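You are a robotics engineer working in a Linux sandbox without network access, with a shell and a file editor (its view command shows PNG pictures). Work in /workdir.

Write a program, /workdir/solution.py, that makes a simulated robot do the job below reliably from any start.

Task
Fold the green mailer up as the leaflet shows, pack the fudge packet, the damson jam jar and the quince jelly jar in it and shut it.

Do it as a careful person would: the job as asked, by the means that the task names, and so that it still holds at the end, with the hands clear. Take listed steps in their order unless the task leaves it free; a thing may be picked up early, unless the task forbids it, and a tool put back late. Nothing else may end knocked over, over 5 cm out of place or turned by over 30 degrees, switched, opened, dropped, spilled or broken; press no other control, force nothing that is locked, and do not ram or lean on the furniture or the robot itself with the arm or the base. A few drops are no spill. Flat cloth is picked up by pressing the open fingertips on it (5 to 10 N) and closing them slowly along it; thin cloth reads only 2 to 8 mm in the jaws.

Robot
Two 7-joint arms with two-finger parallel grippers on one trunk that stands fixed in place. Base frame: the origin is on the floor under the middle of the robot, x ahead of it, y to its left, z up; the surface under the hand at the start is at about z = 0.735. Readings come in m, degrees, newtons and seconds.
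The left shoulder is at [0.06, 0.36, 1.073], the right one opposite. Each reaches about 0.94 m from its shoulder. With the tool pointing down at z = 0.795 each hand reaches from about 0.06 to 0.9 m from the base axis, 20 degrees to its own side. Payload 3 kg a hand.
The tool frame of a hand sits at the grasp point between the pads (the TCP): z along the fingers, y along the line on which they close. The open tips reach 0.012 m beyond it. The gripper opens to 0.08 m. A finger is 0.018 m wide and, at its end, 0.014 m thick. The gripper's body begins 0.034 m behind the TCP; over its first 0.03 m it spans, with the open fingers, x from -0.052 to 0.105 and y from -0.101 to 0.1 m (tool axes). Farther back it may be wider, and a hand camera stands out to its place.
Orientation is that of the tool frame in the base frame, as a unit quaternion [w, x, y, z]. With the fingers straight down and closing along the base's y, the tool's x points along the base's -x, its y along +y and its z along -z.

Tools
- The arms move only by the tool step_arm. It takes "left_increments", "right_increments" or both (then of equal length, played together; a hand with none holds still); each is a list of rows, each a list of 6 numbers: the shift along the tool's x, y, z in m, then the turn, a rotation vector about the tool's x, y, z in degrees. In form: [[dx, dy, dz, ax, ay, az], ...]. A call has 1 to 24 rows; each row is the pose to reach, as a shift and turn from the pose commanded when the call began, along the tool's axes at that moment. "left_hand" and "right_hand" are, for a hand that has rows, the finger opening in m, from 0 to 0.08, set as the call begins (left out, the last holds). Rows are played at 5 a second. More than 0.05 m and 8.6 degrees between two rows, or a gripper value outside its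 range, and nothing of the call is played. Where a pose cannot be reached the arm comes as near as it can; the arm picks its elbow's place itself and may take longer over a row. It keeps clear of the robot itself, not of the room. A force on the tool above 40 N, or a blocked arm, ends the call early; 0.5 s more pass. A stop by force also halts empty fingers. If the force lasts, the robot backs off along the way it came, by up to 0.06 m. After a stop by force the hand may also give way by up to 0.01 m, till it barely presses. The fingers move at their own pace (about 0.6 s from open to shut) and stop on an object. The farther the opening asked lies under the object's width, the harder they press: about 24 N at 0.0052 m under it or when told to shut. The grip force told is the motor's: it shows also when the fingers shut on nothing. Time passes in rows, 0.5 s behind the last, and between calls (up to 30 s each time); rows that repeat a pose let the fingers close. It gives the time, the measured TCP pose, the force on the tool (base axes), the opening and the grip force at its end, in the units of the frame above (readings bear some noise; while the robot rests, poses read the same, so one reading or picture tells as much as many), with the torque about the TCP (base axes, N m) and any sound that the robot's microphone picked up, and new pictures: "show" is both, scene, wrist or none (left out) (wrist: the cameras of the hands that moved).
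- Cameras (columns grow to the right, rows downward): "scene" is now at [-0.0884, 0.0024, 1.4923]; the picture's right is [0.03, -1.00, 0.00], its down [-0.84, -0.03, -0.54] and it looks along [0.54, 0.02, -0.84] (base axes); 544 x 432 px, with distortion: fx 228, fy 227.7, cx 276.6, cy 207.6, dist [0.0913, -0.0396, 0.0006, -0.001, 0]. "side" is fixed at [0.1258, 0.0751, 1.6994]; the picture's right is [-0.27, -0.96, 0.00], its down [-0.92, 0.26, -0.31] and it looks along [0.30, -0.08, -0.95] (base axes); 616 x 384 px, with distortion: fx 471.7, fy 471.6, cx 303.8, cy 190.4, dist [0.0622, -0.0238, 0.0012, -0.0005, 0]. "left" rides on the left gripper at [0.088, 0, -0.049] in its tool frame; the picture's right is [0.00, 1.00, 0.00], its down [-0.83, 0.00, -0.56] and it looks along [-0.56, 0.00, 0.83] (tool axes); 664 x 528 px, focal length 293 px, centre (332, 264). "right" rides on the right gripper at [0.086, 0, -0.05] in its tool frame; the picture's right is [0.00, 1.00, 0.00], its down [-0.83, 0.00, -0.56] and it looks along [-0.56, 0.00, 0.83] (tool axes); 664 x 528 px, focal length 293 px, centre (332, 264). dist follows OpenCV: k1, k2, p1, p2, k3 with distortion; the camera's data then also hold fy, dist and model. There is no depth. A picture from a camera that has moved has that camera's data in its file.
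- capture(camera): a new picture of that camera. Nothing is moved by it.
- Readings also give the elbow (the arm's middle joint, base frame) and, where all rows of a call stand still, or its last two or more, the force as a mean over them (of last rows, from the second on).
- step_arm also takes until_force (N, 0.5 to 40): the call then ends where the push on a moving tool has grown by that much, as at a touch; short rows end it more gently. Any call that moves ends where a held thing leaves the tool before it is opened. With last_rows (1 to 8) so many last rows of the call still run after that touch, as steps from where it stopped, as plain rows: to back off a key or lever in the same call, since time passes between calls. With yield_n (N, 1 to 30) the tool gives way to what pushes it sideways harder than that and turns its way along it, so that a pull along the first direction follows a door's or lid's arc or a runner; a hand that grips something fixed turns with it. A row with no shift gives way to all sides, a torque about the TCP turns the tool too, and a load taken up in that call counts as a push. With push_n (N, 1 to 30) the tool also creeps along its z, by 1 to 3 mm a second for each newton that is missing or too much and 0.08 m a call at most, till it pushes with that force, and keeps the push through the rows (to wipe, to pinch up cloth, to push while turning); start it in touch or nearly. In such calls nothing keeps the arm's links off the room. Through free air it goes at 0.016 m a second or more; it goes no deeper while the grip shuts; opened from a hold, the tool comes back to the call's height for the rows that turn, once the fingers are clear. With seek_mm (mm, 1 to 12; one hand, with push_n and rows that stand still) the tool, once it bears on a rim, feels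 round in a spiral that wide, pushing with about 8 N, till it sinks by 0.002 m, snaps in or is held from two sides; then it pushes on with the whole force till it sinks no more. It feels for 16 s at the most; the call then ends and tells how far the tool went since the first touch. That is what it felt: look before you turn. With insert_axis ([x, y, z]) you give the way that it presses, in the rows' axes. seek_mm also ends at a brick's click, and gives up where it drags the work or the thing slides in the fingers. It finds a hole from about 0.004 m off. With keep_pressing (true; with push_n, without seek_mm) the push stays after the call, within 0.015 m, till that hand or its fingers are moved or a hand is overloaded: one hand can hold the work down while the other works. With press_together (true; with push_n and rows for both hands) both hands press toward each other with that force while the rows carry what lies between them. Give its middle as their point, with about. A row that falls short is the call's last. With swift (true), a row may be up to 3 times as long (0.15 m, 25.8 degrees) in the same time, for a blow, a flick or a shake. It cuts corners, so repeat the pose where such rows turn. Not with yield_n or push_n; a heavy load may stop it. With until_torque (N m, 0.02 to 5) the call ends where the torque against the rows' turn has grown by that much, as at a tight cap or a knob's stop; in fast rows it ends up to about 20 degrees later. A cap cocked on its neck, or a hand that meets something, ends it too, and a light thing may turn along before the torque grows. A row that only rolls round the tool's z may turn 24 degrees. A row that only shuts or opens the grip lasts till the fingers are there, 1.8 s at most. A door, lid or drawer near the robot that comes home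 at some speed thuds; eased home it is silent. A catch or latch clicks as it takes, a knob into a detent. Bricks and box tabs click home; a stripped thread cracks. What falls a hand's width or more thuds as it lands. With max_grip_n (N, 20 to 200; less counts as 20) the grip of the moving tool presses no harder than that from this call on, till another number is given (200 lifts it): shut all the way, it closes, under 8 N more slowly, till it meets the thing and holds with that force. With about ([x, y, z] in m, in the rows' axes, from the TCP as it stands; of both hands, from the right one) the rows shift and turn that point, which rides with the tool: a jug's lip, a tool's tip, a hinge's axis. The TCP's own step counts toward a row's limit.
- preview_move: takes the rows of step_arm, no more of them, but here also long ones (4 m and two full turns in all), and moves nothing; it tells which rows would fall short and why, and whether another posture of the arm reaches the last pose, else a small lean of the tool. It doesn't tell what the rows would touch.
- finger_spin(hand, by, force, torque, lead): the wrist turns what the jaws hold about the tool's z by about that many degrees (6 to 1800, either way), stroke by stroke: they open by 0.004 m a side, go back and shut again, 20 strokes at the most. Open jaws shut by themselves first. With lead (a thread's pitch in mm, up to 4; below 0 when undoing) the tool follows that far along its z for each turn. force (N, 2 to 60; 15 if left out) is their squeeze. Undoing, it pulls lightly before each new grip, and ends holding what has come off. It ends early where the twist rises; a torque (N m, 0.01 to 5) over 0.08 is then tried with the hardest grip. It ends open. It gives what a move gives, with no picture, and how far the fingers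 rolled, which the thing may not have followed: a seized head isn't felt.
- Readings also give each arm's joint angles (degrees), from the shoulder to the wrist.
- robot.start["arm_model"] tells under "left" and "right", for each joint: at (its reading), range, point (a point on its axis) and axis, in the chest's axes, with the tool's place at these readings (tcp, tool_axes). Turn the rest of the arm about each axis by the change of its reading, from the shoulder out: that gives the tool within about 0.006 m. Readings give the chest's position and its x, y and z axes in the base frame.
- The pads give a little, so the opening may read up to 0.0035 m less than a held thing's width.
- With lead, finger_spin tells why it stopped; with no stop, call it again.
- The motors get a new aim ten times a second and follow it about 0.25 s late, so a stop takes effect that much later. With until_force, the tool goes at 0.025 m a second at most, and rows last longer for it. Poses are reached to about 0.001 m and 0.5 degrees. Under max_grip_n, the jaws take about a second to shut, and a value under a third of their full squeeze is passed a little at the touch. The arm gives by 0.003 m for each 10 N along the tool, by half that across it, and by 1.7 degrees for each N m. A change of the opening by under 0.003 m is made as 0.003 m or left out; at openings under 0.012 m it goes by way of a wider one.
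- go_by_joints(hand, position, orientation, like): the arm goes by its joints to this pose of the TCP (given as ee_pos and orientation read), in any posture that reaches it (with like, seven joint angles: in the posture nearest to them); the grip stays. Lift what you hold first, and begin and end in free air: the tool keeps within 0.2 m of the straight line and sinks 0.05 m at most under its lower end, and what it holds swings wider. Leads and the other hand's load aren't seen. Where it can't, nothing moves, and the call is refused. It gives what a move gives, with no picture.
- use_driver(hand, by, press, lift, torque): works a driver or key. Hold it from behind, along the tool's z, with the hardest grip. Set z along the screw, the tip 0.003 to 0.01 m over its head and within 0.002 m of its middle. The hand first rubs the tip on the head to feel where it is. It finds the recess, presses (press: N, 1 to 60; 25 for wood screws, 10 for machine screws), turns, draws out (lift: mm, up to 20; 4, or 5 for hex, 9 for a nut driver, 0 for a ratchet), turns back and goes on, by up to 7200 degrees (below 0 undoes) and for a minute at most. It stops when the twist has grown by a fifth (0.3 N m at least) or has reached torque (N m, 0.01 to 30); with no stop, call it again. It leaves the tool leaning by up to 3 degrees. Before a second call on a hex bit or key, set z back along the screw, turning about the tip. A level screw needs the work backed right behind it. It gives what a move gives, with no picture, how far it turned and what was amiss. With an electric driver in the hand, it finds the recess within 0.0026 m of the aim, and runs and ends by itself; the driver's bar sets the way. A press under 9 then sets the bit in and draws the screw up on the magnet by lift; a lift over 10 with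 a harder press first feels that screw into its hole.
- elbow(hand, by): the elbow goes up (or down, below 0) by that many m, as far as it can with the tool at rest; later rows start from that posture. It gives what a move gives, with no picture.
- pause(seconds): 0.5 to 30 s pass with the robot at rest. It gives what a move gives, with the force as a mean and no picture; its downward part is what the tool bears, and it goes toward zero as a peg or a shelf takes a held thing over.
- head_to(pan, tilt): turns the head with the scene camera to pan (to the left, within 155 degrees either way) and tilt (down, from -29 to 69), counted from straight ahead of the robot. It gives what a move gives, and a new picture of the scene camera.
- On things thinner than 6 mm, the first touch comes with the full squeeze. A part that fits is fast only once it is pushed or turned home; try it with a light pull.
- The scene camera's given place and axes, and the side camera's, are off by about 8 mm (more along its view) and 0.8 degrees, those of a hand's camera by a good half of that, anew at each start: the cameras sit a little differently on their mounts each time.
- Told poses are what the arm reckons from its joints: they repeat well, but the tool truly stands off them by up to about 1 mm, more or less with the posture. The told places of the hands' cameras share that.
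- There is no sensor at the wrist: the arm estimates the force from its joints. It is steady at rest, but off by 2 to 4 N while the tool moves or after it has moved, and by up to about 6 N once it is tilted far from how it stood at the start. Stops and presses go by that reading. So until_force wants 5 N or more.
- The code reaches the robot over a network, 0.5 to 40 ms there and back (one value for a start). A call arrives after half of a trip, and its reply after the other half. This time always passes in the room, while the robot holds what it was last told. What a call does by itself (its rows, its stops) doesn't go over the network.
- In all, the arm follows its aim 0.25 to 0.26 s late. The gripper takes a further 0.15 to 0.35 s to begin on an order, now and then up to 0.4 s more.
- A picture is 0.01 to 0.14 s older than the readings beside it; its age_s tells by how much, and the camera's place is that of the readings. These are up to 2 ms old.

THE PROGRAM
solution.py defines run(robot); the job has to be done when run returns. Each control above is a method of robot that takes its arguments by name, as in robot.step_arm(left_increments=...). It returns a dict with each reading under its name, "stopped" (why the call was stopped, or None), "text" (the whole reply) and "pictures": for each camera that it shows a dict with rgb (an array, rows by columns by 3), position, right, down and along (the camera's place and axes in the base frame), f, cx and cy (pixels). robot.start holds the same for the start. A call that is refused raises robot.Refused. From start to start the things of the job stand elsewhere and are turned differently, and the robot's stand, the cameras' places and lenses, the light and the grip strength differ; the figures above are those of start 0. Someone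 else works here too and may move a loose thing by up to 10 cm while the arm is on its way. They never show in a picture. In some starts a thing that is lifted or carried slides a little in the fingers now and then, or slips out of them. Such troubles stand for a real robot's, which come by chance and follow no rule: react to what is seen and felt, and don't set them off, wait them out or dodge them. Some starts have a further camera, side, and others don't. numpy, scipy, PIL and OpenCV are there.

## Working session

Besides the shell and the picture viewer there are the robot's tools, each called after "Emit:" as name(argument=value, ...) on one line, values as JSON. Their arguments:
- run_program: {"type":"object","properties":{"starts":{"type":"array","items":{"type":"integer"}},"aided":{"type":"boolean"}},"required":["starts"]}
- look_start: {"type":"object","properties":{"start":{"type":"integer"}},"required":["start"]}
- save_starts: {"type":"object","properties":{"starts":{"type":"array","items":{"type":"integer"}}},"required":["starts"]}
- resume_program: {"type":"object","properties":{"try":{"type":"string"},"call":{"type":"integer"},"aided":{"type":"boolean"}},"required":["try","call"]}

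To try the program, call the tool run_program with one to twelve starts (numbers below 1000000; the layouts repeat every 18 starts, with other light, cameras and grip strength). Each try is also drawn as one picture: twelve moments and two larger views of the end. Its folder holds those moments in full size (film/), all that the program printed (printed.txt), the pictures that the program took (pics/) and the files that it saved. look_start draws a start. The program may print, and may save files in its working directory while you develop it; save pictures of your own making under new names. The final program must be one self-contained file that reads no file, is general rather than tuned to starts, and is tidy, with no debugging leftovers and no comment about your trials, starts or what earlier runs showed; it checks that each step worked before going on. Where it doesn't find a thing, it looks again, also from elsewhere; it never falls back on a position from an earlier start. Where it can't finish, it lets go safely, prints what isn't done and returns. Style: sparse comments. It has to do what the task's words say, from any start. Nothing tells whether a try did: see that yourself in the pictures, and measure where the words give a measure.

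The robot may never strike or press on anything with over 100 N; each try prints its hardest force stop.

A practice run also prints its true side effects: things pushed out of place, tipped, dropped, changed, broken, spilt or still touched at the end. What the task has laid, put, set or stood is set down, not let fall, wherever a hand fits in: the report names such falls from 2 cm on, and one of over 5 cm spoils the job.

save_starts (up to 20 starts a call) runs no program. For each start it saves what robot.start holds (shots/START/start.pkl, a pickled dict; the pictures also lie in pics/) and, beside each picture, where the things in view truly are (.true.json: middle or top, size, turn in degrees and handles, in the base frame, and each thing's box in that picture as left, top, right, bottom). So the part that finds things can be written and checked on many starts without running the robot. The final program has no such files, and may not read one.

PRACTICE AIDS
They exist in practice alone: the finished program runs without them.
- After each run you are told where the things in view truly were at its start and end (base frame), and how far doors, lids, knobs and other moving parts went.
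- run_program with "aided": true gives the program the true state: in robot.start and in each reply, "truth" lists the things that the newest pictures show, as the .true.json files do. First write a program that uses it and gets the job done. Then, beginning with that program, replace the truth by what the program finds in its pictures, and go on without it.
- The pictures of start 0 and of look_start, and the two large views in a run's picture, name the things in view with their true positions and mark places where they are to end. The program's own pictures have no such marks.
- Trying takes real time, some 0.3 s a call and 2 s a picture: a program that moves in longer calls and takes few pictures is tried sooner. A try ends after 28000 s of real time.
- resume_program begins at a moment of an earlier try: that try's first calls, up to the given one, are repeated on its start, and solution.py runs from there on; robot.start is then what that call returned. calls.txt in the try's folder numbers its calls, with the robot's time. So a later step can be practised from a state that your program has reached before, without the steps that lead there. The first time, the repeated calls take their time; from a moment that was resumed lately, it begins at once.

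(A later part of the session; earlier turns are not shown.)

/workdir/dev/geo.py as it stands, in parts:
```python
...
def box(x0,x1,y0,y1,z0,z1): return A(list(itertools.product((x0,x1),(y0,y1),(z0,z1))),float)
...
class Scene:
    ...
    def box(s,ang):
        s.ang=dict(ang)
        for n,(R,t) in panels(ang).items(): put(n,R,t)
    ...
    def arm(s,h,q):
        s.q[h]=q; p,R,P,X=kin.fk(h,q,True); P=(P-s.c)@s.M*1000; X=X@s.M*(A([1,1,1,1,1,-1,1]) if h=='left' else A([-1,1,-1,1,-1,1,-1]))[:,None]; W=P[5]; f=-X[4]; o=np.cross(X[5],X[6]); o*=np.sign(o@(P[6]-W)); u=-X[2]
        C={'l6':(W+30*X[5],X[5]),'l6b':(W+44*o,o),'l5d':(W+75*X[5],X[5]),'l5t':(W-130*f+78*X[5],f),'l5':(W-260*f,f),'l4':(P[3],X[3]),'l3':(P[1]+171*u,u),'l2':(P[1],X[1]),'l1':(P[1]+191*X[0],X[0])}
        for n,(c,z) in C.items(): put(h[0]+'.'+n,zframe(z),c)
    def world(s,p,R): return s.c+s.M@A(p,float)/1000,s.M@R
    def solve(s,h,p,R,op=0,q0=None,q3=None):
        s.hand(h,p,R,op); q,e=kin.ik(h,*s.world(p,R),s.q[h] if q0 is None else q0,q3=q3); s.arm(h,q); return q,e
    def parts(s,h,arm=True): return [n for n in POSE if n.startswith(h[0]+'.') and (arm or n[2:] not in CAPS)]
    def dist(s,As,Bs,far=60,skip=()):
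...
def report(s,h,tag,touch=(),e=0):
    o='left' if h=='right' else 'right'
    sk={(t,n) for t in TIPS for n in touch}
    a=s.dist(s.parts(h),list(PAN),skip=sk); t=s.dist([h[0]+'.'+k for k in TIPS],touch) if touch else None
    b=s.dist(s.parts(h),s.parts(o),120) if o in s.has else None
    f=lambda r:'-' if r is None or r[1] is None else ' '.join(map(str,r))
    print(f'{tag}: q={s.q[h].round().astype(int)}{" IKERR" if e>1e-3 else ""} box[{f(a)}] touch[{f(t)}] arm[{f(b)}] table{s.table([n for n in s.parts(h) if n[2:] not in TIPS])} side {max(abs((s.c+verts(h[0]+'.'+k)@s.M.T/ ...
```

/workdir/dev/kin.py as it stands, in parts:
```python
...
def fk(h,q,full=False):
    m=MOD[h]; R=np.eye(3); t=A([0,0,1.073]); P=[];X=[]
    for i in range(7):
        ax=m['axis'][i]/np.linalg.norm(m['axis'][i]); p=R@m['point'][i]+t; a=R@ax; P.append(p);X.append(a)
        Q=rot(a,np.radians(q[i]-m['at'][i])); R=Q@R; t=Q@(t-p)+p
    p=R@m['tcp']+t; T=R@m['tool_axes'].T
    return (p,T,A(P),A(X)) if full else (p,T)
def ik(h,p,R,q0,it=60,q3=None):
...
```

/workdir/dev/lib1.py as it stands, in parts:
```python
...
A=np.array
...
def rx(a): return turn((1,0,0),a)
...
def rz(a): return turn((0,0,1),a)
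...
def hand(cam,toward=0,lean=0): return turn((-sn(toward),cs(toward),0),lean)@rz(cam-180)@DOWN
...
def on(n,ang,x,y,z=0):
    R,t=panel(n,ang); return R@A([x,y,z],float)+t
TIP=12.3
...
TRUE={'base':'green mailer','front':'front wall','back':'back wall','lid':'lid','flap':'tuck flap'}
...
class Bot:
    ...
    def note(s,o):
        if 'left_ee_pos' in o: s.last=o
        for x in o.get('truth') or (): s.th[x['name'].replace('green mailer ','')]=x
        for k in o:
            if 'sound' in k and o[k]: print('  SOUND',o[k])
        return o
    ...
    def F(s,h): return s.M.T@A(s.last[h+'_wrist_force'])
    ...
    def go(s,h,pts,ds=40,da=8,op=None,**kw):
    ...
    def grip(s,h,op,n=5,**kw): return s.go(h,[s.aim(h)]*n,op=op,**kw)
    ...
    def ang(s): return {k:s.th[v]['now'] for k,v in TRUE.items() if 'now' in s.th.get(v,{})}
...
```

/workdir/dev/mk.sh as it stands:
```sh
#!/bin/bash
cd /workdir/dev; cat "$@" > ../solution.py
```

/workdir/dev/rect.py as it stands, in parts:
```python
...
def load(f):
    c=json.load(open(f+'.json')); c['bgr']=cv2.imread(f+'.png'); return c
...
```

Emit:
resume_program(try="029_start13", call=115, aided=true)

```text
start 13: the program ran to its end; ended at 197 s after 45 calls; force stops 0; side effects: treat box front is still touched; treat box left inner is still touched; picture: runs/040_start13/film.png
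truly, at the start (base frame, m): green mailer middle [0.506, -0.042, 0.736], turned 88.0 degrees; fudge packet middle [0.384, -0.267, 0.744], turned -131.0 degrees; green mailer inside top [0.502, -0.042, 0.738], turned 88.0 degrees; damson jam jar middle [0.414, 0.221, 0.755], turned -154.0 degrees; quince jelly jar middle [0.655, 0.285, 0.755], turned -75.0 degrees; green mailer left wall top middle [0.5, -0.2, 0.736], turned to -0.0 degrees (shut 90.0, open 0.0); green mailer left outer wall middle [0.501, -0.165, 0.736], turned to -0.0 degrees (shut 90.0, open 0.0); green mailer left inner wall middle [0.499, -0.234, 0.736], turned to -0.0 degrees (shut 90.0, open 0.0); green mailer left front ear middle [0.581, -0.154, 0.736], turned to -0.0 degrees (shut 90.0, open 0.0); green mailer right inner wall middle [0.513, 0.149, 0.736], turned to -0.0 degrees (shut 90.0, open 0.0); green mailer left back ear middle [0.423, -0.148, 0.736], turned to 0.0 degrees (shut 90.0, open 0.0); green mailer right wall top middle [0.512, 0.115, 0.736], turned to -0.0 degrees (shut 90.0, open 0.0); green mailer front wall middle [0.586, -0.045, 0.736], turned to 0.0 degrees (shut 90.0, open 0.0); green mailer right outer wall middle [0.51, 0.08, 0.736], turned to -0.0 degrees (shut 90.0, open 0.0); green mailer back wall middle [0.425, -0.04, 0.736], turned to -0.0 degrees (shut 90.0, open 0.0); green mailer left lid wing middle [0.343, -0.139, 0.736], turned to 0.0 degrees (shut 90.0, open 0.0)
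truly, at the end (base frame, m): green mailer middle [0.507, -0.043, 0.737], turned 87.0 degrees; fudge packet middle [0.384, -0.267, 0.744], turned -131.0 degrees; green mailer inside top [0.503, -0.042, 0.738], turned 87.0 degrees; damson jam jar middle [0.414, 0.221, 0.755], turned -154.0 degrees; quince jelly jar middle [0.655, 0.285, 0.755], turned -75.0 degrees; green mailer left inner wall middle [0.502, -0.126, 0.772], turned to 108.7 degrees (shut 90.0, open 0.0); green mailer left outer wall middle [0.502, -0.133, 0.769], turned to 89.9 degrees (shut 90.0, open 0.0); green mailer left front ear middle [0.53, -0.132, 0.767], turned to 89.5 degrees (shut 90.0, open 0.0); green mailer left wall top middle [0.502, -0.13, 0.801], turned to 70.1 degrees (shut 90.0, open 0.0); green mailer right front ear middle [0.562, 0.063, 0.767], turned to -0.9 degrees (shut 90.0, open 0.0); green mailer front wall middle [0.556, -0.045, 0.769], turned to 89.8 degrees (shut 90.0, open 0.0); green mailer right outer wall middle [0.514, 0.08, 0.737], turned to 0.8 degrees (shut 90.0, open 0.0); green mailer left back ear middle [0.422, -0.147, 0.737], turned to 1.2 degrees (shut 90.0, open 0.0); green mailer right wall top middle [0.516, 0.115, 0.738], turned to -0.0 degrees (shut 90.0, open 0.0); green mailer back wall middle [0.426, -0.038, 0.737], turned to 0.5 degrees (shut 90.0, open 0.0); green mailer right back ear middle [0.434, 0.07, 0.737], turned to 0.3 degrees (shut 90.0, open 0.0)
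truly, parts that move: green mailer left wall top turns from 90 (shut) to 0 (open) degrees: -0 at the start, -0 to 72.6 on the way, 70.1 at the end; green mailer left outer wall turns from 90 (shut) to 0 (open) degrees: -0 at the start, -0 to 89.9 on the way, 89.9 at the end; green mailer left inner wall turns from 90 (shut) to 0 (open) degrees: -0 at the start, -0 to 108.7 on the way, 108.7 at the end; green mailer left front ear turns from 90 (shut) to 0 (open) degrees: -0 at the start, -0 to 89.5 on the way, 89.5 at the end; green mailer right inner wall turns from 90 (shut) to 0 (open) degrees: -0 at the start, -0 to -0 on the way, -0 at the end; green mailer left back ear turns from 90 (shut) to 0 (open) degrees: 0 at the start, 0 to 1.2 on the way, 1.2 at the end; green mailer right wall top turns from 90 (shut) to 0 (open) degrees: -0 at the start, -0 to -0 on the way, -0 at the end; green mailer front wall turns from 90 (shut) to 0 (open) degrees: 0 at the start, 0 to 91.3 on the way, 89.8 at the end
0 tabX=71.1 z=4.4 top=72.6 out=89.1 front=91.3 ear=None tilt=0 [1. 0. 0.] [ 0. -0. -0.] 0.3
18 tabX=76.6 z=3.3 top=72.3 out=89.4 front=91.3 ear=89.4 tilt=0 [ 0. -1.  3.] [ 2.  1. -1.] 1.1
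85 tabX=77.9 z=3.2 top=71.9 out=89.5 front=90.6 ear=89.4 tilt=5 [-1.  2.  1.] [ 3. -1. -1.] 1.2
80 tabX=77.9 z=3.2 top=72.0 out=89.4 front=82.2 ear=89.3 tilt=2 [-0.  1.  0.] [ 1.  0. -1.] 0.0
75 tabX=77.7 z=3.2 top=72.4 out=89.4 front=79.5 ear=89.3 tilt=4 [-1.  2.  1.] [ 2. -1. -0.] 1.3
70 tabX=77.7 z=3.2 top=72.4 out=89.4 front=79.1 ear=89.2 tilt=6 [-2.  5.  2.] [ 2. -3.  5.] 0.9
62 tabX=77.6 z=3.2 top=72.5 out=89.3 front=78.4 ear=89.2 tilt=9 [-1. 10.  9.] [ 2. -7. 10.] 0.1
70 tabX=77.8 z=3.2 top=71.8 out=89.3 front=78.1 ear=89.2 tilt=6 [-3.  2.  1.] [1. 0. 7.] 0.3
75 tabX=78.2 z=3.2 top=71.0 out=89.5 front=78.0 ear=89.3 tilt=3 [-1.  1. -0.] [ 1.  0. -0.] 0.8
80 tabX=78.0 z=3.3 top=70.8 out=89.5 front=78.1 ear=89.3 tilt=1 [-1. -3.  2.] [ 1.  0. -0.] 0.3
85 tabX=78.1 z=3.2 top=72.0 out=89.4 front=83.6 ear=89.3 tilt=1 [-2. -1.  1.] [ 1. -0. -1.] 0.7
91 tabX=78.1 z=3.2 top=71.8 out=89.5 front=89.9 ear=89.4 tilt=0 [-1.  0.  2.] [ 1. -1. -0.] 1.5
12 tabX=80.2 z=3.1 top=70.5 out=89.7 front=90.0 ear=89.4 tilt=0 [-1.  1.  0.] [ 2. -1. -0.] 1.3
85 tabX=81.4 z=3.0 top=70.5 out=89.7 front=85.5 ear=89.4 tilt=0 [-2.  1.  1.] [ 2. -1. -1.] 1.1
80 tabX=82.1 z=3.0 top=70.4 out=89.7 front=80.9 ear=89.4 tilt=1 [-3.  2.  2.] [ 2. -1. -1.] 1.1
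75 tabX=82.3 z=3.0 top=70.5 out=89.7 front=79.7 ear=89.4 tilt=4 [-2.  3.  2.] [ 2. -1.  2.] 1.1
70 tabX=82.3 z=3.0 top=70.5 out=89.7 front=79.3 ear=89.4 tilt=6 [-1.  5.  1.] [ 2. -4.  5.] 0.8
62 tabX=82.4 z=2.9 top=70.6 out=89.7 front=78.7 ear=89.3 tilt=9 [-1. 10.  9.] [ 3. -7. 10.] 1.0
70 tabX=82.4 z=2.9 top=70.6 out=89.7 front=78.4 ear=89.4 tilt=6 [-4.  3.  0.] [2. 0. 7.] 1.5
75 tabX=82.8 z=3.0 top=70.2 out=89.7 front=78.4 ear=89.4 tilt=3 [-1.  0.  0.] [ 2. -0. -0.] 0.8
80 tabX=82.6 z=3.0 top=70.0 out=89.7 front=78.5 ear=89.4 tilt=1 [-1. -0.  2.] [ 2.  1. -1.] 1.3
85 tabX=82.8 z=3.0 top=70.2 out=89.8 front=83.5 ear=89.4 tilt=1 [-1.  1.  2.] [ 2.  0. -1.] 0.9
91 tabX=83.1 z=3.0 top=70.1 out=89.9 front=89.8 ear=89.5 tilt=1 [-0.  0.  2.] [ 1.  0. -0.] 0.6
```

```bash
cd /workdir/dev; cat > e12.py <<'E'
def tab(b,n='L'):
    a=b.ang()
    return f"{a['out'+n]} {a['top'+n]} {a['in'+n]} front={a['front']} tilt={b.th['green mailer']['tilt']}"
def run(robot):
    b=Bot(robot); b.c=A([.507,-.044,.735]); b.M=rz(86.5); b.brave=1
    R=hand(90); X=-86.3
    def wall(a,x=65,lean=20,h=45,up=0):
        R=rx(90-a)@hand(0,0,lean); return on('front',{'front':a},x,-49-h)+[0,0,up],R
    def st(t): b.note(robot.capture(camera='right')); print(t,tab(b),b.F('left').round(),b.F('right').round())
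    for op,xi,z in ((32,-70,28),(44,-62,33),(56,-52,40),(70,-42,50)):
        b.go('right',[([xi-op/2,0,z+TIP],R)]*5,op=op); st(f'## {op}')
        b.grip('left',45); st(' free'); b.grip('left',0)
        for a in (76,70,62,76,82,91):
            b.go('left',[wall(a)],ds=1,da=1); st(f' {a}')
        b.grip('left',45); st(' free'); b.grip('left',0)
E
./mk.sh lib1.py e12.py
```

```text
(no output)
```

Emit:
resume_program(try="029_start13", call=115, aided=true)

```text
start 13: the program ran to its end; ended at 259 s after 80 calls; force stops 0; side effects: treat box front is still touched; treat box left roll is still touched; picture: runs/041_start13/film.png
truly, at the start (base frame, m): green mailer middle [0.506, -0.042, 0.736], turned 88.0 degrees; fudge packet middle [0.384, -0.267, 0.744], turned -131.0 degrees; green mailer inside top [0.502, -0.042, 0.738], turned 88.0 degrees; damson jam jar middle [0.414, 0.221, 0.755], turned -154.0 degrees; quince jelly jar middle [0.655, 0.285, 0.755], turned -75.0 degrees; green mailer left wall top middle [0.5, -0.2, 0.736], turned to -0.0 degrees (shut 90.0, open 0.0); green mailer left outer wall middle [0.501, -0.165, 0.736], turned to -0.0 degrees (shut 90.0, open 0.0); green mailer left inner wall middle [0.499, -0.234, 0.736], turned to -0.0 degrees (shut 90.0, open 0.0); green mailer left front ear middle [0.581, -0.154, 0.736], turned to -0.0 degrees (shut 90.0, open 0.0); green mailer right inner wall middle [0.513, 0.149, 0.736], turned to -0.0 degrees (shut 90.0, open 0.0); green mailer left back ear middle [0.423, -0.148, 0.736], turned to 0.0 degrees (shut 90.0, open 0.0); green mailer right wall top middle [0.512, 0.115, 0.736], turned to -0.0 degrees (shut 90.0, open 0.0); green mailer front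 wall middle [0.586, -0.045, 0.736], turned to 0.0 degrees (shut 90.0, open 0.0); green mailer right outer wall middle [0.51, 0.08, 0.736], turned to -0.0 degrees (shut 90.0, open 0.0); green mailer back wall middle [0.425, -0.04, 0.736], turned to -0.0 degrees (shut 90.0, open 0.0); green mailer left lid wing middle [0.343, -0.139, 0.736], turned to 0.0 degrees (shut 90.0, open 0.0)
truly, at the end (base frame, m): green mailer middle [0.507, -0.019, 0.736], turned 86.0 degrees; fudge packet middle [0.384, -0.267, 0.744], turned -131.0 degrees; green mailer inside top [0.503, -0.019, 0.738], turned 86.0 degrees; damson jam jar middle [0.414, 0.221, 0.755], turned -154.0 degrees; quince jelly jar middle [0.655, 0.285, 0.755], turned -75.0 degrees; green mailer left inner wall middle [0.501, -0.13, 0.804], turned to 53.8 degrees (shut 90.0, open 0.0); green mailer left wall top middle [0.499, -0.155, 0.784], turned to 47.8 degrees (shut 90.0, open 0.0); green mailer left outer wall middle [0.5, -0.133, 0.758], turned to 43.9 degrees (shut 90.0, open 0.0); green mailer left front ear middle [0.53, -0.11, 0.767], turned to 85.1 degrees (shut 90.0, open 0.0); green mailer front wall middle [0.556, -0.022, 0.768], turned to 89.9 degrees (shut 90.0, open 0.0); green mailer right front ear middle [0.563, 0.087, 0.766], turned to -0.9 degrees (shut 90.0, open 0.0); green mailer left back ear middle [0.422, -0.123, 0.737], turned to 1.1 degrees (shut 90.0, open 0.0); green mailer right outer wall middle [0.515, 0.103, 0.737], turned to 0.0 degrees (shut 90.0, open 0.0); green mailer right wall top middle [0.517, 0.138, 0.737], turned to -0.0 degrees (shut 90.0, open 0.0); green mailer back wall middle [0.427, -0.014, 0.737], turned to 0.0 degrees (shut 90.0, open 0.0); green mailer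 right back ear middle [0.435, 0.094, 0.737], turned to 0.3 degrees (shut 90.0, open 0.0)
truly, parts that move: green mailer left wall top turns from 90 (shut) to 0 (open) degrees: -0 at the start, -0 to 72.6 on the way, 47.8 at the end; green mailer left outer wall turns from 90 (shut) to 0 (open) degrees: -0 at the start, -0 to 89.1 on the way, 43.9 at the end; green mailer left inner wall turns from 90 (shut) to 0 (open) degrees: -0 at the start, -0 to 95.4 on the way, 53.8 at the end; green mailer left front ear turns from 90 (shut) to 0 (open) degrees: -0 at the start, -0 to 89.3 on the way, 85.1 at the end; green mailer right inner wall turns from 90 (shut) to 0 (open) degrees: -0 at the start, -0 to -0 on the way, 0 at the end; green mailer left back ear turns from 90 (shut) to 0 (open) degrees: 0 at the start, 0 to 1.2 on the way, 1.1 at the end; green mailer right wall top turns from 90 (shut) to 0 (open) degrees: -0 at the start, -0 to -0 on the way, -0 at the end; green mailer front wall turns from 90 (shut) to 0 (open) degrees: 0 at the start, 0 to 91.3 on the way, 89.9 at the end
## 32 88.7 71.8 90.5 front=91.3 tilt=0 [ 1. -0.  2.] [ 1.  0. -0.]
 free 87.7 70.4 81.7 front=88.1 tilt=0 [1. 0. 0.] [0. 1. 0.]
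 76 88.4 68.7 84.1 front=77.0 tilt=1 [-0.  1.  2.] [ 1.  1. -0.]
 70 88.7 69.3 86.8 front=75.7 tilt=5 [1. 1. 2.] [1. 1. 0.]
 62 88.6 69.1 86.6 front=74.8 tilt=9 [2. 5. 5.] [ 2. -4.  7.]
 76 88.5 67.5 85.4 front=75.6 tilt=0 [-0. -1.  1.] [0. 1. 1.]
 82 88.2 69.0 84.4 front=81.2 tilt=1 [ 0. -0. -0.] [-0.  1.  1.]
 91 87.9 69.3 84.6 front=89.9 tilt=1 [-0.  1.  1.] [-0.  1.  1.]
 free 87.7 69.0 82.8 front=86.0 tilt=0 [0. 1. 0.] [-1.  1.  1.]
## 44 86.4 66.3 75.0 front=90.7 tilt=0 [-1.  1.  1.] [ 0. -0.  0.]
 free 86.4 66.1 75.0 front=90.3 tilt=0 [-0.  1.  0.] [-0. -0.  0.]
 76 87.5 64.3 77.4 front=77.8 tilt=1 [-0.  3.  2.] [ 0. -0.  0.]
 70 86.7 63.7 77.4 front=70.4 tilt=0 [0. 2. 1.] [-0. -0.  0.]
 62 85.6 64.0 77.8 front=63.8 tilt=1 [-1.  3.  2.] [ 0. -1.  0.]
 76 87.5 62.8 78.0 front=75.1 tilt=0 [0. 0. 1.] [-0. -1.  0.]
 82 86.9 63.5 77.7 front=81.4 tilt=0 [-0. -1.  1.] [-0. -0.  0.]
 91 86.3 63.3 77.8 front=90.4 tilt=0 [-0.  2.  1.] [-0. -1.  0.]
 free 86.2 63.2 77.4 front=90.3 tilt=0 [1. 1. 1.] [-0. -0.  1.]
## 56 83.3 60.2 67.8 front=90.5 tilt=0 [1. 1. 1.] [-1. -1.  0.]
 free 83.2 59.9 68.1 front=90.3 tilt=0 [0. 2. 1.] [-1. -1.  0.]
 76 84.9 55.3 77.9 front=83.1 tilt=7 [1. 1. 3.] [-1. -1.  0.]
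 70 86.1 57.3 78.0 front=80.0 tilt=10 [0. 2. 1.] [-1. -1.  0.]
 62 87.0 59.5 77.5 front=75.8 tilt=14 [2. 3. 5.] [-0. -1. -0.]
 76 85.3 56.1 71.4 front=75.2 tilt=0 [-1.  0.  3.] [-1. -2.  0.]
 82 84.3 56.3 71.5 front=81.1 tilt=0 [-0. -1.  2.] [-1. -1. -0.]
 91 82.9 55.0 73.2 front=90.1 tilt=0 [-0. -1.  2.] [-1. -1. -0.]
 free 82.8 55.2 73.0 front=87.0 tilt=0 [ 2. -0.  1.] [-1. -1. -0.]
## 70 77.9 48.2 54.3 front=90.9 tilt=0 [ 3. -1.  2.] [-2. -1. -0.]
 free 55.3 48.1 54.2 front=71.0 tilt=0 [ 3. -0.  1.] [-1. -1. -0.]
 76 47.8 48.0 54.0 front=75.9 tilt=0 [2. 1. 5.] [-1. -1. -0.]
 70 47.7 48.0 54.0 front=70.0 tilt=0 [1. 1. 4.] [-1. -1. -0.]
 62 47.8 48.0 54.0 front=62.1 tilt=0 [2. 2. 5.] [-1. -1.  0.]
 76 47.6 48.0 54.0 front=75.6 tilt=0 [-0.  1.  3.] [-1. -1. -0.]
 82 47.3 48.0 54.0 front=81.3 tilt=0 [0. 0. 4.] [-2. -1. -0.]
 91 47.5 48.0 54.0 front=90.4 tilt=0 [ 1. -1.  3.] [-1. -1. -0.]
 free 47.5 48.0 54.0 front=70.9 tilt=0 [ 1. -1.  0.] [-1. -1. -0.]
```

```bash
cd /workdir/dev; cat > lay.py <<'E'
import json,glob,pickle,numpy as np
for s in range(18):
    T={}
    for f in glob.glob(f'../shots/{s}/**/*.true.json',recursive=True):
        for t in json.load(open(f))['things']: T[t['name']]=t
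    st=pickle.load(open(f'../shots/{s}/start.pkl','rb'))
    f=lambda n:'-' if n not in T else f"{T[n]['centre'][0]:.2f},{T[n]['centre'][1]:.2f},{T[n].get('yaw',0):.0f}"
    print(s,'box',f('green mailer'),'z',T['green mailer']['centre'][2],'fudge',f('fudge packet'),'dam',f('damson jam jar'),'qui',f('quince jelly jar'),'leaf',f('leaflet'),list(st['pictures'])[3:],np.round(st['left_ee_pos'],2),np.round(st['right_ee_pos'],2),[k for k in T if 'mailer' not in k and k not in('fudge packet','damson jam jar','quince jelly jar','leaflet')])
E
python3 lay.py; python3 - <<'E'
import cv2,numpy as np,glob
ims=[cv2.imread(glob.glob(f'/workdir/shots/{s}/pics/*scene.png')[0]) for s in (1,4,8,9,12,17)]
ims=[cv2.resize(i[40:330,90:460],(555,435)) for i in ims]
cv2.imwrite('/tmp/a.png',np.vstack([np.hstack(ims[:3]),np.hstack(ims[3:])]))
E
```

```text
0 box 0.36,-0.04,-61 z 0.736 fudge 0.54,-0.26,-79 dam 0.29,0.31,96 qui 0.53,0.22,25 leaf 0.75,-0.11,-99 ['side'] [0.5  0.26 1.01] [ 0.58 -0.15  1.05] []
1 box 0.42,0.03,-27 z 0.736 fudge 0.38,-0.29,75 dam 0.38,0.29,81 qui 0.62,0.23,76 leaf 0.77,0.11,-94 ['side'] [0.55 0.25 1.04] [ 0.6  -0.16  1.05] []
2 box 0.46,-0.00,-85 z 0.736 fudge 0.62,-0.19,-12 dam 0.59,0.19,-38 qui 0.36,0.20,64 leaf - ['side'] [0.47 0.21 1.02] [ 0.5  -0.19  1.04] []
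3 box 0.58,0.19,-150 z 0.736 fudge 0.51,-0.20,-143 dam 0.59,0.44,93 qui 0.45,0.42,147 leaf - ['side'] [0.46 0.36 1.08] [ 0.61 -0.03  0.97] []
4 box 0.46,0.04,40 z 0.736 fudge 0.34,-0.24,117 dam 0.41,0.29,-87 qui 0.56,0.28,-8 leaf - ['side'] [0.61 0.34 1.02] [ 0.41 -0.06  1.05] []
5 box 0.45,0.08,137 z 0.736 fudge 0.32,-0.26,107 dam 0.31,0.46,128 qui 0.45,0.38,-121 leaf - ['side'] [0.49 0.36 1.05] [ 0.51 -0.08  1.02] []
6 box 0.44,0.03,-96 z 0.736 fudge 0.54,-0.38,52 dam 0.50,0.37,26 qui 0.56,0.22,-138 leaf - ['side'] [0.45 0.27 1.07] [ 0.53 -0.21  1.08] []
7 box 0.48,0.08,-85 z 0.736 fudge 0.51,-0.33,-1 dam 0.39,0.25,-52 qui 0.54,0.46,-59 leaf 0.89,0.06,-89 ['side'] [0.48 0.39 1.  ] [ 0.67 -0.13  1.  ] []
8 box 0.50,0.13,132 z 0.736 fudge 0.62,-0.18,-25 dam 0.44,0.38,124 qui 0.63,0.33,92 leaf 0.91,-0.04,-88 ['side'] [0.46 0.3  0.99] [ 0.68 -0.05  1.07] []
9 box 0.45,0.14,106 z 0.736 fudge 0.40,-0.35,-40 dam 0.47,0.36,-94 qui 0.35,0.42,-51 leaf 0.78,0.04,-102 ['side'] [0.46 0.48 1.05] [ 0.48 -0.04  1.04] []
10 box 0.46,0.02,76 z 0.736 fudge 0.35,-0.23,-80 dam 0.34,0.28,-125 qui 0.35,0.41,-57 leaf - ['side'] [0.47 0.32 1.06] [ 0.41 -0.04  1.06] []
11 box 0.42,0.11,-99 z 0.736 fudge 0.51,-0.32,-52 dam 0.32,0.38,64 qui 0.51,0.35,160 leaf 0.79,0.13,-92 ['side'] [0.56 0.42 1.07] [ 0.54 -0.03  0.99] []
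12 box 0.55,0.04,119 z 0.736 fudge 0.49,-0.33,70 dam 0.48,0.43,-137 qui 0.57,0.27,5 leaf - ['side'] [0.45 0.31 1.  ] [ 0.53 -0.19  1.02] []
13 box 0.51,-0.04,88 z 0.736 fudge 0.38,-0.27,-131 dam 0.41,0.22,-154 qui 0.66,0.28,-75 leaf - ['side'] [0.5  0.26 0.99] [ 0.53 -0.19  0.99] []
14 box 0.45,0.06,109 z 0.736 fudge 0.44,-0.17,37 dam 0.30,0.23,134 qui 0.35,0.36,63 leaf - ['side'] [0.47 0.39 0.99] [ 0.53 -0.06  0.98] []
15 box 0.53,0.18,-79 z 0.736 fudge 0.54,-0.22,15 dam 0.70,0.39,-158 qui 0.40,0.36,46 leaf - ['side'] [0.4  0.34 0.99] [ 0.63 -0.01  1.07] []
16 box 0.44,0.05,-92 z 0.736 fudge 0.61,-0.26,2 dam 0.31,0.27,-125 qui 0.50,0.32,134 leaf - ['side'] [0.59 0.35 0.97] [ 0.58 -0.16  1.07] ['jute twine ball']
17 box 0.43,-0.01,144 z 0.736 fudge 0.54,-0.23,41 dam 0.36,0.27,-58 qui 0.31,0.17,-4 leaf - ['side'] [0.49 0.21 1.07] [ 0.5  -0.13  1.07] []
```

View /tmp/a.png

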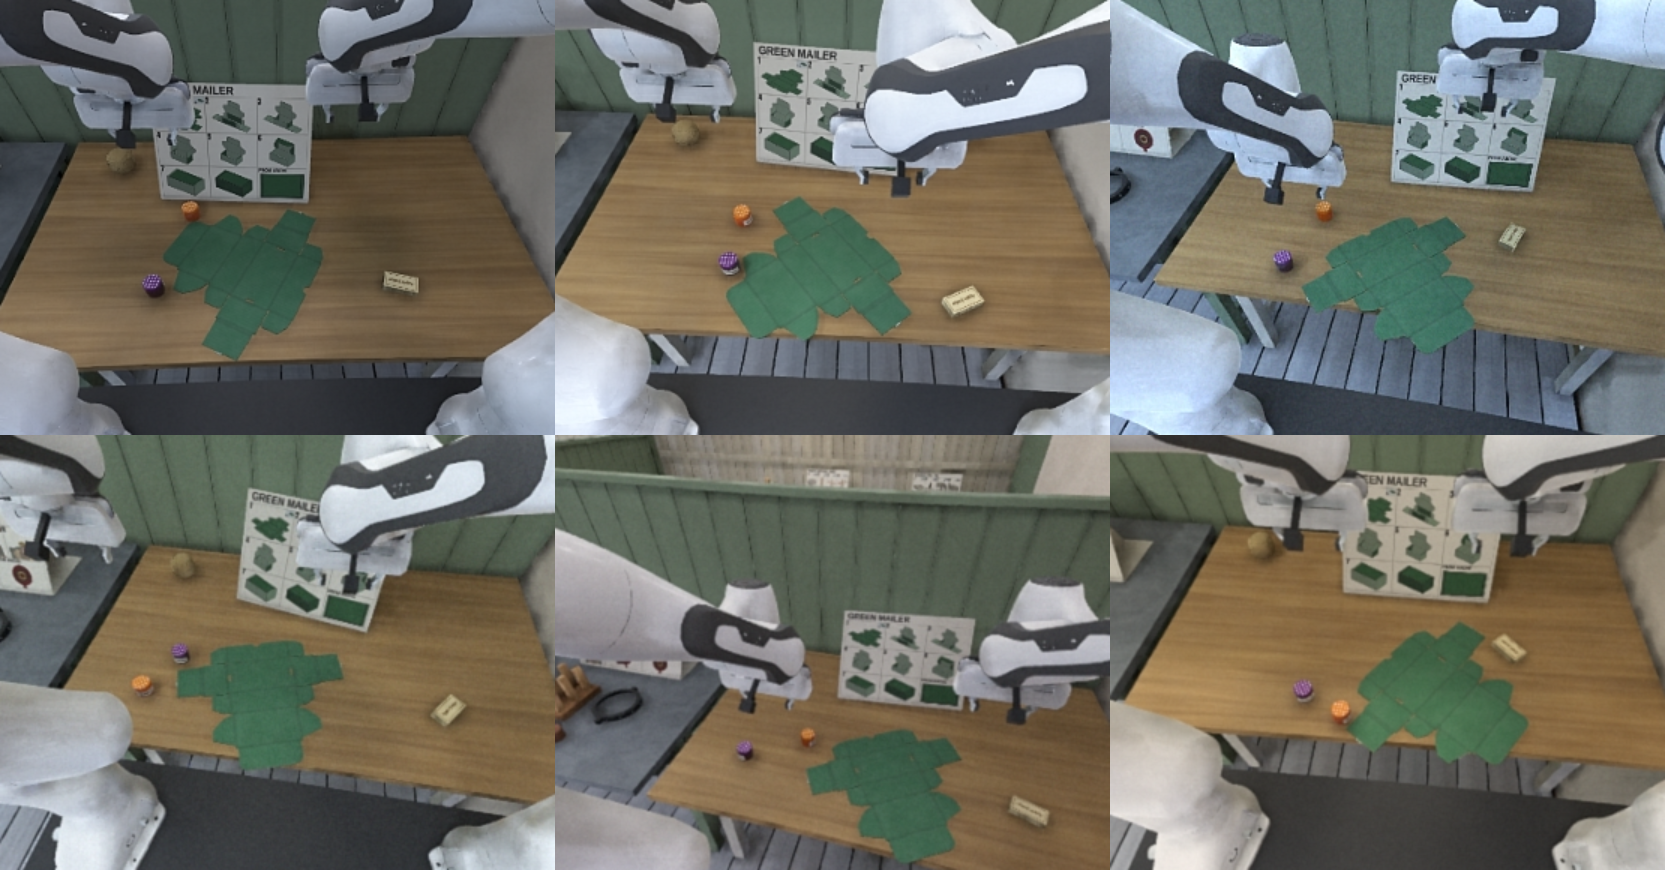

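```bash
cd /workdir/dev; cat > t3.py <<'E'
import json,glob,numpy as np
from lib1 import *
acc={}
for s in range(18):
    T={}
    for f in glob.glob(f'../shots/{s}/**/*.true.json',recursive=True):
        for t in json.load(open(f))['things']: T[t['name'].replace('green mailer ','')]=t
    if not all(k in T for k in('left inner wall','right inner wall')): continue
    l,r=A(T['left inner wall']['centre']),A(T['right inner wall']['centre']); yaw=np.degrees(np.arctan2(*(r-l)[1::-1])); c=(l+r)/2
    for k,v in TRUE.items():
        if v in T: acc.setdefault(k,[]).append((A(T[v]['centre'])-c)@rz(yaw)*1000)
print({k:tuple(float(x) for x in np.mean(v,0)[:2].round(1)) for k,v in acc.items()})
print(T['green mailer'],T['lid'],T['fudge packet'],T['damson jam jar'])
E
python3 t3.py
cat > t4.py <<'E'
from geo import *
import sys
def scan(h,p,R,s):
    out=[]
    for q3 in(-60,-40,-20,0,20,40,60):
        for q7 in(-150,-30,90):
            q,e=kin.ik(h,*s.world(p,R),[-20 if h=='left' else 20,30,q3,130,0,40,q7],q3=q3,it=150)
            if e<1e-3:
                s.hand(h,p,R); s.arm(h,q); P=kin.fk(h,q,True)[2]; out.append((q.round().astype(int).tolist(),P[3].round(2).tolist())); break
    for o in out: print('  ',o)
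s=Scene(.46,-.07,0)
for n,h,p,R in(('R edge','right',[0,-121,15],hand(-90)),('L hold','left',[0,40,15],hand(90,90,20)),('R hold','right',[0,-24,15],hand(-90,-90,20)),('L flap','left',[0,272,15],hand(90))):
    print(n); scan(h,p,R,s)
s=Scene(.47,0,-90)
for n,h,p,R in(('H front','right',[65,-49,46],hand(0,0,20)),('W straddle','left',[-87,0,37],hand(-90)),('H backear','right',[120,49,45],hand(180,0,60)),('H front2','left',[-55,-49,46],hand(180,180,20)),('W2','right',[87,0,37],hand(-90))):
    print(n); scan(h,p,R,s)
E
python3 t4.py
```

```text
{'base': (0.1, -0.1), 'feL': (-108.8, -79.3), 'beL': (-108.8, 78.8), 'outL': (-122.6, -0.1), 'topL': (-157.2, 0.0), 'inL': (-191.3, 0.0), 'wingL': (-102.5, 159.1), 'feR': (108.9, -78.9), 'beR': (108.8, 79.0), 'outR': (122.4, -0.2), 'topR': (157.4, -0.1), 'inR': (191.3, -0.0), 'front': (0.1, -80.0), 'back': (0.0, 80.7), 'wingR': (102.4, 159.1), 'lid': (0.1, 159.5)}
{'name': 'green mailer', 'centre': [0.43, -0.011, 0.736], 'size': [0.181, 0.098, 0.003], 'yaw': 144.0, 'tilt': 0, 'foot_top_z': [0.735, 0.738], 'box': [68, 0, 207, 181]} {'name': 'green mailer lid', 'centre': [0.336, -0.14, 0.736], 'moves': 'turns', 'axis': [-0.81, 0.59, 0.0], 'pivot': [0.364, -0.101, 0.736], 'now': -0.0, 'shut_open': [90.0, 0.0], 'box': [0, 0, 16, 88]} {'name': 'fudge packet', 'centre': [0.54, -0.231, 0.744], 'size': [0.078, 0.042, 0.019], 'yaw': 41.0, 'tilt': 0, 'foot_top_z': [0.735, 0.754], 'box': [0, 173, 37, 220]} {'name': 'damson jam jar', 'centre': [0.357, 0.265, 0.755], 'size': [0.043, 0.043, 0.04], 'yaw': -58.0, 'tilt': 0, 'foot_top_z': [0.735, 0.775], 'box': [362, 0, 413, 32]}
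R edge
   ([96, 55, -60, 139, 84, 45, -121], [0.1, -0.07, 1.22])
   ([74, 36, -40, 141, 66, 24, -114], [0.18, -0.15, 1.29])
   ([51, 28, -20, 144, 43, 14, -99], [0.22, -0.21, 1.32])
   ([23, 25, 0, 147, 0, 8, -67], [0.25, -0.28, 1.32])
   ([-5, 28, 20, 144, -43, 14, -35], [0.28, -0.35, 1.32])
   ([-28, 36, 40, 141, -66, 24, -20], [0.29, -0.42, 1.29])
   ([-50, 55, 60, 139, -84, 45, -13], [0.3, -0.53, 1.22])
L hold
   ([104, 63, -60, 122, 103, 57, -111], [0.06, 0.05, 1.18])
   ([86, 45, -40, 122, 90, 37, -114], [0.13, 0.1, 1.25])
   ([67, 38, -20, 122, 79, 25, -112], [0.19, 0.14, 1.27])
   ([47, 36, 0, 123, 66, 15, -106], [0.23, 0.18, 1.28])
   ([26, 37, 20, 127, 39, 5, -88], [0.28, 0.23, 1.28])
   ([-8, 51, 40, 124, -62, 12, -11], [0.35, 0.35, 1.22])
   ([-27, 72, 60, 121, -89, 35, -1], [0.37, 0.44, 1.13])
R hold
   ([97, 55, -60, 135, 103, 57, -128], [0.1, -0.07, 1.22])
   ([77, 38, -40, 134, 92, 37, -131], [0.17, -0.14, 1.28])
   ([57, 31, -20, 134, 85, 25, -130], [0.21, -0.18, 1.3])
   ([37, 29, 0, 135, 77, 16, -128], [0.24, -0.23, 1.31])
   ([16, 31, 20, 137, 63, 8, -120], [0.27, -0.27, 1.31])
   ([-25, 46, 40, 136, -65, 8, -21], [0.33, -0.43, 1.25])
   ([-20, 61, 60, 118, 110, -32, -188], [0.36, -0.39, 1.19])
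L flap
   ([95, 55, -60, 139, 85, 45, -123], [0.11, 0.07, 1.22])
   ([73, 35, -40, 141, 66, 24, -116], [0.18, 0.15, 1.29])
   ([50, 28, -20, 144, 44, 13, -101], [0.22, 0.21, 1.32])
   ([22, 25, 0, 147, 0, 8, -68], [0.25, 0.28, 1.33])
   ([-7, 28, 20, 144, -44, 13, -36], [0.28, 0.36, 1.32])
   ([-30, 35, 40, 141, -66, 24, -21], [0.29, 0.43, 1.29])
   ([-52, 55, 60, 139, -85, 45, -14], [0.29, 0.54, 1.22])
H front
   ([103, 44, -60, 139, 98, 48, -124], [0.07, -0.1, 1.27])
   ([83, 30, -40, 139, 89, 31, -125], [0.14, -0.16, 1.32])
   ([63, 24, -20, 139, 83, 22, -124], [0.18, -0.19, 1.33])
   ([43, 23, 0, 140, 77, 15, -121], [0.2, -0.22, 1.33])
   ([23, 24, 20, 141, 67, 8, -116], [0.23, -0.26, 1.33])
   ([-19, 37, 40, 143, -57, 4, -19], [0.3, -0.39, 1.29])
   ([-15, 51, 60, 123, 115, -28, -182], [0.34, -0.36, 1.24])
W straddle
   ([100, 53, -60, 130, 74, 46, -14], [0.08, 0.07, 1.23])
   ([80, 36, -40, 133, 52, 28, -3], [0.15, 0.14, 1.29])
   ([58, 28, -20, 136, 28, 20, 13], [0.2, 0.19, 1.32])
   ([34, 26, 0, 137, 0, 17, 34], [0.24, 0.24, 1.32])
   ([9, 28, 20, 136, -28, 20, 54], [0.27, 0.3, 1.32])
   ([-13, 36, 40, 133, -52, 28, 70], [0.3, 0.36, 1.29])
   ([-33, 53, 60, 130, -74, 46, 81], [0.33, 0.45, 1.23])
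H backear
   ([73, 61, -60, 131, 120, 99, 31], [0.21, -0.1, 1.19])
   ([53, 42, -40, 130, 106, 79, 24], [0.26, -0.19, 1.27])
   ([33, 35, -20, 129, 98, 67, 22], [0.28, -0.25, 1.29])
   ([13, 33, 0, 129, 92, 57, 21], [0.29, -0.3, 1.29])
   ([-6, 35, 20, 129, 86, 48, 21], [0.31, -0.36, 1.29])
   ([-26, 42, 40, 130, 76, 36, 24], [0.31, -0.43, 1.27])
   ([-49, 63, 60, 134, 40, 14, 44], [0.31, -0.54, 1.18])
H front2
   ([104, 45, -60, 138, 98, 48, -122], [0.07, 0.1, 1.27])
   ([84, 30, -40, 138, 89, 31, -123], [0.13, 0.15, 1.31])
   ([64, 25, -20, 138, 83, 22, -123], [0.17, 0.19, 1.33])
   ([44, 23, 0, 139, 76, 15, -120], [0.2, 0.22, 1.33])
   ([23, 24, 20, 141, 66, 8, -114], [0.23, 0.25, 1.33])
   ([-17, 37, 40, 142, -57, 4, -18], [0.31, 0.38, 1.29])
   ([-40, 59, 60, 138, -87, 28, -2], [0.33, 0.49, 1.2])
W2
   ([100, 53, -60, 130, 74, 46, -14], [0.08, -0.07, 1.23])
   ([80, 36, -40, 133, 52, 28, -3], [0.15, -0.14, 1.29])
   ([58, 28, -20, 136, 28, 20, 13], [0.2, -0.19, 1.32])
   ([34, 26, 0, 137, 0, 17, 34], [0.24, -0.24, 1.32])
   ([9, 28, 20, 136, -28, 20, 54], [0.27, -0.3, 1.32])
   ([-13, 36, 40, 133, -52, 28, 70], [0.3, -0.36, 1.29])
   ([-33, 53, 60, 130, -74, 46, 81], [0.33, -0.45, 1.23])
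```

```bash
cd /workdir/dev; cat > t4.py <<'E'
from geo import *
def corner(R,p,sg): # leading bottom corner of the finger at p
    return A(p,float)-R@A([-9,0,12.3]),R
s=Scene(.46,-.07,0)
for lean,hx,px in((20,-15,25),(25,-25,25)):
    print('holder',lean,hx,px)
    R=hand(90,90,lean); s.box({}); q,e=s.solve('left',*corner(R,[hx,27,3],1),50,q0=[47,36,0,123,66,15,-106],q3=0); report(s,'left','hold',['base','back'],e)
    q0=[23,25,0,147,0,8,-67]
    for a,l,r in((0,0,63),(20,20,63),(30,30,63),(60,-12,45),(90,-12,45),(120,-12,45),(133,-12,45),(133,-25,45)):
        s.box({'front':a}); R=hand(-90,90,l)
        q0,e=s.solve('right',*corner(R,on('front',{'front':a},px,-49-r,-1.5),1),0,q0=q0,q3=0); report(s,'right',f' f{a},{l}',['front'],e)
print('back')
for hy,lean in((-20,20),(-25,25)):
    s.box({'front':70}); R=hand(-90,-90,lean); q,e=s.solve('right',*corner(R,[0,hy+9,3],1),50,q0=[37,29,0,135,77,16,-128],q3=0); report(s,'right','hold',['base'],e)
    q0=[22,25,0,147,0,8,-68]
    for a,l,n,y in((0,0,'flap',263),(20,20,'flap',263),(45,-12,'flap',245),(70,-12,'flap',240),(85,-25,'flap',235),(85,-40,'lid',170),(100,-25,'lid',150),(110,-15,'lid',150),(110,-15,'back',100),(120,-5,'back',100)):
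        ang={'front':60,'back':a,'lid':10}; s.box(ang); R=hand(90,-90,l)
        q0,e=s.solve('left',*corner(R,on(n,ang,0,y,-1.5),1),0,q0=q0,q3=0); report(s,'left',f' b{a},{l},{y}',['flap','lid','back'],e); print('      lid-holder',s.dist(s.parts('right'),['lid','flap','back']))
E
python3 t4.py
```

```text
holder 20 -15 25
hold: q=[  49   35    0  125   70   14 -109] box[5.4 l.cam lid] touch[-6.2 l.tipP base] arm[-] table(8.4, 'l.cam') side 0.27
 f0,0: q=[ 22  27   0 142   0  11 -68] box[43.3 r.body front] touch[0.0 r.tipP front] arm[3.9 r.l5d l.l5d] table(46.3, 'r.body') side 0.39
 f20,20: q=[ 25  25   0 135 -34  33 -34] box[43.3 r.body front] touch[0.0 r.tipP front] arm[-8.6 r.l6 l.l5d] table(56.1, 'r.plug') side 0.38
 f30,30: q=[ 30  26   0 130 -37  46 -29] box[43.3 r.body front] touch[0.0 r.tipP front] arm[-42.5 r.l6 l.l5d] table(55.5, 'r.plug') side 0.36
 f60,-12: q=[  28   22    0  141   44   15 -104] box[28.3 r.body front] touch[-5.6 r.tipP front] arm[-30.3 r.l6 l.l5d] table(62.6, 'r.cam') side 0.38
 f90,-12: q=[ 30  22   0 140  41  16 -99] box[28.7 r.body front] touch[0.0 r.tipP front] arm[-42.0 r.l6 l.l5d] table(69.4, 'r.cam') side 0.37
 f120,-12: q=[ 33  24   0 138  41  15 -97] box[32.9 r.body front] touch[0.0 r.tipP front] arm[-58.1 r.l6 l.l5d] table(64.1, 'r.cam') side 0.36
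 f133,-12: q=[ 34  25   0 137  42  15 -96] box[28.7 r.tipN base] touch[0.0 r.tipP front] arm[-65.3 r.l6 l.l5d] table(58.4, 'r.cam') side 0.35
 f133,-25: q=[  32   26    0  134   75   22 -129] box[24.8 r.tipP base] touch[0.0 r.tipP front] arm[-16.0 r.l6 l.l5d] table(29.8, 'r.cam') side 0.36
holder 25 -25 25
hold: q=[  49   35    0  125   86   16 -124] box[-5.7 l.cam lid] touch[-7.6 l.tipN base] arm[-22.7 l.l5d r.l6] table(-2.7, 'l.cam') side 0.27
 f0,0: q=[ 22  27   0 142   0  11 -68] box[43.3 r.body front] touch[0.0 r.tipP front] arm[20.0 r.l5d l.l6] table(46.3, 'r.body') side 0.39
 f20,20: q=[ 25  25   0 135 -34  33 -34] box[43.3 r.body front] touch[0.0 r.tipP front] arm[4.2 r.l7 l.l5d] table(56.1, 'r.plug') side 0.38
 f30,30: q=[ 30  26   0 130 -37  46 -29] box[43.3 r.body front] touch[0.0 r.tipP front] arm[-25.9 r.l6 l.l6] table(55.5, 'r.plug') side 0.36
 f60,-12: q=[  28   22    0  141   44   15 -104] box[28.3 r.body front] touch[-5.6 r.tipP front] arm[-31.2 r.l5d l.l5d] table(62.6, 'r.cam') side 0.38
 f90,-12: q=[ 30  22   0 140  41  16 -99] box[28.7 r.body front] touch[0.0 r.tipP front] arm[-41.8 r.l5d l.l5d] table(69.4, 'r.cam') side 0.37
 f120,-12: q=[ 33  24   0 138  41  15 -97] box[32.9 r.body front] touch[0.0 r.tipP front] arm[-59.4 r.l6 l.l5d] table(64.1, 'r.cam') side 0.36
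 f133,-12: q=[ 34  25   0 137  42  15 -96] box[28.7 r.tipN base] touch[0.0 r.tipP front] arm[-69.1 r.l6 l.l5d] table(58.4, 'r.cam') side 0.35
 f133,-25: q=[  32   26    0  134   75   22 -129] box[24.8 r.tipP base] touch[0.0 r.tipP front] arm[-22.7 r.l6 l.l5d] table(29.8, 'r.cam') side 0.36
back
hold: q=[  37   30    0  134   77   16 -129] box[-7.3 r.arm front] touch[-6.2 r.tipP base] arm[-65.4 r.l6 l.l5d] table(8.4, 'r.cam') side 0.33
 b0,0,263: q=[ 22  20   0 148   0  11 -68] box[43.3 l.body flap] touch[0.0 l.tipP flap] arm[-] table(72.5, 'l.body') side 0.40
      lid-holder (60.0, 'r.tipN', 'back')
 b20,20,263: q=[ 29  11   0 141 -27  41 -38] box[43.3 l.body flap] touch[0.0 l.tipP flap] arm[78.7 l.l7 r.l5d] table(131.7, 'l.plug') side 0.40
      lid-holder (59.5, 'r.tipN', 'back')
 b45,-12,245: q=[ 31   3   0 146  23  27 -79] box[28.6 l.body flap] touch[-7.0 l.tipN flap] arm[82.7 l.plug r.l5d] table(177.1, 'l.cam') side 0.42
      lid-holder (58.9, 'r.tipP', 'back')
 b70,-12,240: q=[ 38   4   0 138  18  31 -67] box[23.3 l.body flap] touch[0.0 l.tipP flap] arm[1.6 l.plug r.l5d] table(209.4, 'l.cam') side 0.40
      lid-holder (42.7, 'r.l5d', 'flap')
 b85,-25,235: q=[ 42   8   0 136  45  26 -87] box[22.3 l.body flap] touch[0.0 l.tipP flap] arm[-31.7 l.plug r.l5d] table(181.3, 'l.cam') side 0.38
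      lid-holder (-7.3, 'r.l6', 'flap')
 b85,-40,170: q=[  40   17    0  134   88   30 -130] box[6.6 l.plug flap] touch[0.0 l.tipP lid] arm[18.0 l.plug r.l6] table(84.0, 'l.cam') side 0.36
      lid-holder (-7.3, 'r.l6', 'flap')
 b100,-25,150: q=[  45   22    0  130   61   20 -101] box[6.6 l.plug flap] touch[0.0 l.tipP lid] arm[-25.3 l.l5d r.l5t] table(94.1, 'l.cam') side 0.32
      lid-holder (-21.8, 'r.l6', 'flap')
 b110,-15,150: q=[ 46  23   0 128  31  20 -72] box[6.6 l.plug flap] touch[0.0 l.tipP lid] arm[-43.4 l.l7 r.l5d] table(110.7, 'l.cam') side 0.32
      lid-holder (-15.4, 'r.l6', 'flap')
 b110,-15,100: q=[ 46  28   0 129  41  16 -83] box[4.5 l.plug lid] touch[0.0 l.tipP back] arm[-16.8 l.l6 r.l6] table(66.3, 'l.cam') side 0.30
      lid-holder (-15.4, 'r.l6', 'flap')
 b120,-5,100: q=[ 45  29   0 126  10  22 -54] box[4.5 l.plug lid] touch[0.0 l.tipP back] arm[-50.6 l.l7 r.l5d] table(84.3, 'l.cam') side 0.30
      lid-holder (-44.1, 'r.l7', 'flap')
hold: q=[  34   30    0  134   86   20 -139] box[-12.6 r.body front] touch[-7.6 r.tipN base] arm[-28.3 r.l6 l.l7] table(-2.7, 'r.cam') side 0.34
 b0,0,263: q=[ 22  20   0 148   0  11 -68] box[43.3 l.body flap] touch[0.0 l.tipP flap] arm[-] table(72.5, 'l.body') side 0.40
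      lid-holder (60, None, None)
 b20,20,263: q=[ 29  11   0 141 -27  41 -38] box[43.3 l.body flap] touch[0.0 l.tipP flap] arm[101.1 l.l7 r.l5d] table(131.7, 'l.plug') side 0.40
      lid-holder (60, None, None)
 b45,-12,245: q=[ 31   3   0 146  23  27 -79] box[28.6 l.body flap] touch[-7.0 l.tipN flap] arm[108.0 l.plug r.l6] table(177.1, 'l.cam') side 0.42
      lid-holder (60, None, None)
 b70,-12,240: q=[ 38   4   0 138  18  31 -67] box[23.3 l.body flap] touch[0.0 l.tipP flap] arm[27.3 l.plug r.l5d] table(209.4, 'l.cam') side 0.40
      lid-holder (60, None, None)
 b85,-25,235: q=[ 42   8   0 136  45  26 -87] box[22.3 l.body flap] touch[0.0 l.tipP flap] arm[-7.3 l.plug r.l5d] table(181.3, 'l.cam') side 0.38
      lid-holder (13.0, 'r.l6', 'flap')
 b85,-40,170: q=[  40   17    0  134   88   30 -130] box[6.6 l.plug flap] touch[0.0 l.tipP lid] arm[36.7 l.plug r.l6] table(84.0, 'l.cam') side 0.36
      lid-holder (13.0, 'r.l6', 'flap')
 b100,-25,150: q=[  45   22    0  130   61   20 -101] box[6.6 l.plug flap] touch[0.0 l.tipP lid] arm[6.1 l.l5d r.l5t] table(94.1, 'l.cam') side 0.32
      lid-holder (-13.3, 'r.l6', 'flap')
 b110,-15,150: q=[ 46  23   0 128  31  20 -72] box[6.6 l.plug flap] touch[0.0 l.tipP lid] arm[-22.5 l.l7 r.l6] table(110.7, 'l.cam') side 0.32
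      lid-holder (-14.9, 'r.l6', 'flap')
 b110,-15,100: q=[ 46  28   0 129  41  16 -83] box[4.5 l.plug lid] touch[0.0 l.tipP back] arm[7.6 l.l6 r.l6] table(66.3, 'l.cam') side 0.30
      lid-holder (-14.9, 'r.l6', 'flap')
 b120,-5,100: q=[ 45  29   0 126  10  22 -54] box[4.5 l.plug lid] touch[0.0 l.tipP back] arm[-28.3 l.l7 r.l6] table(84.3, 'l.cam') side 0.30
      lid-holder (-23.7, 'r.l7', 'flap')
```

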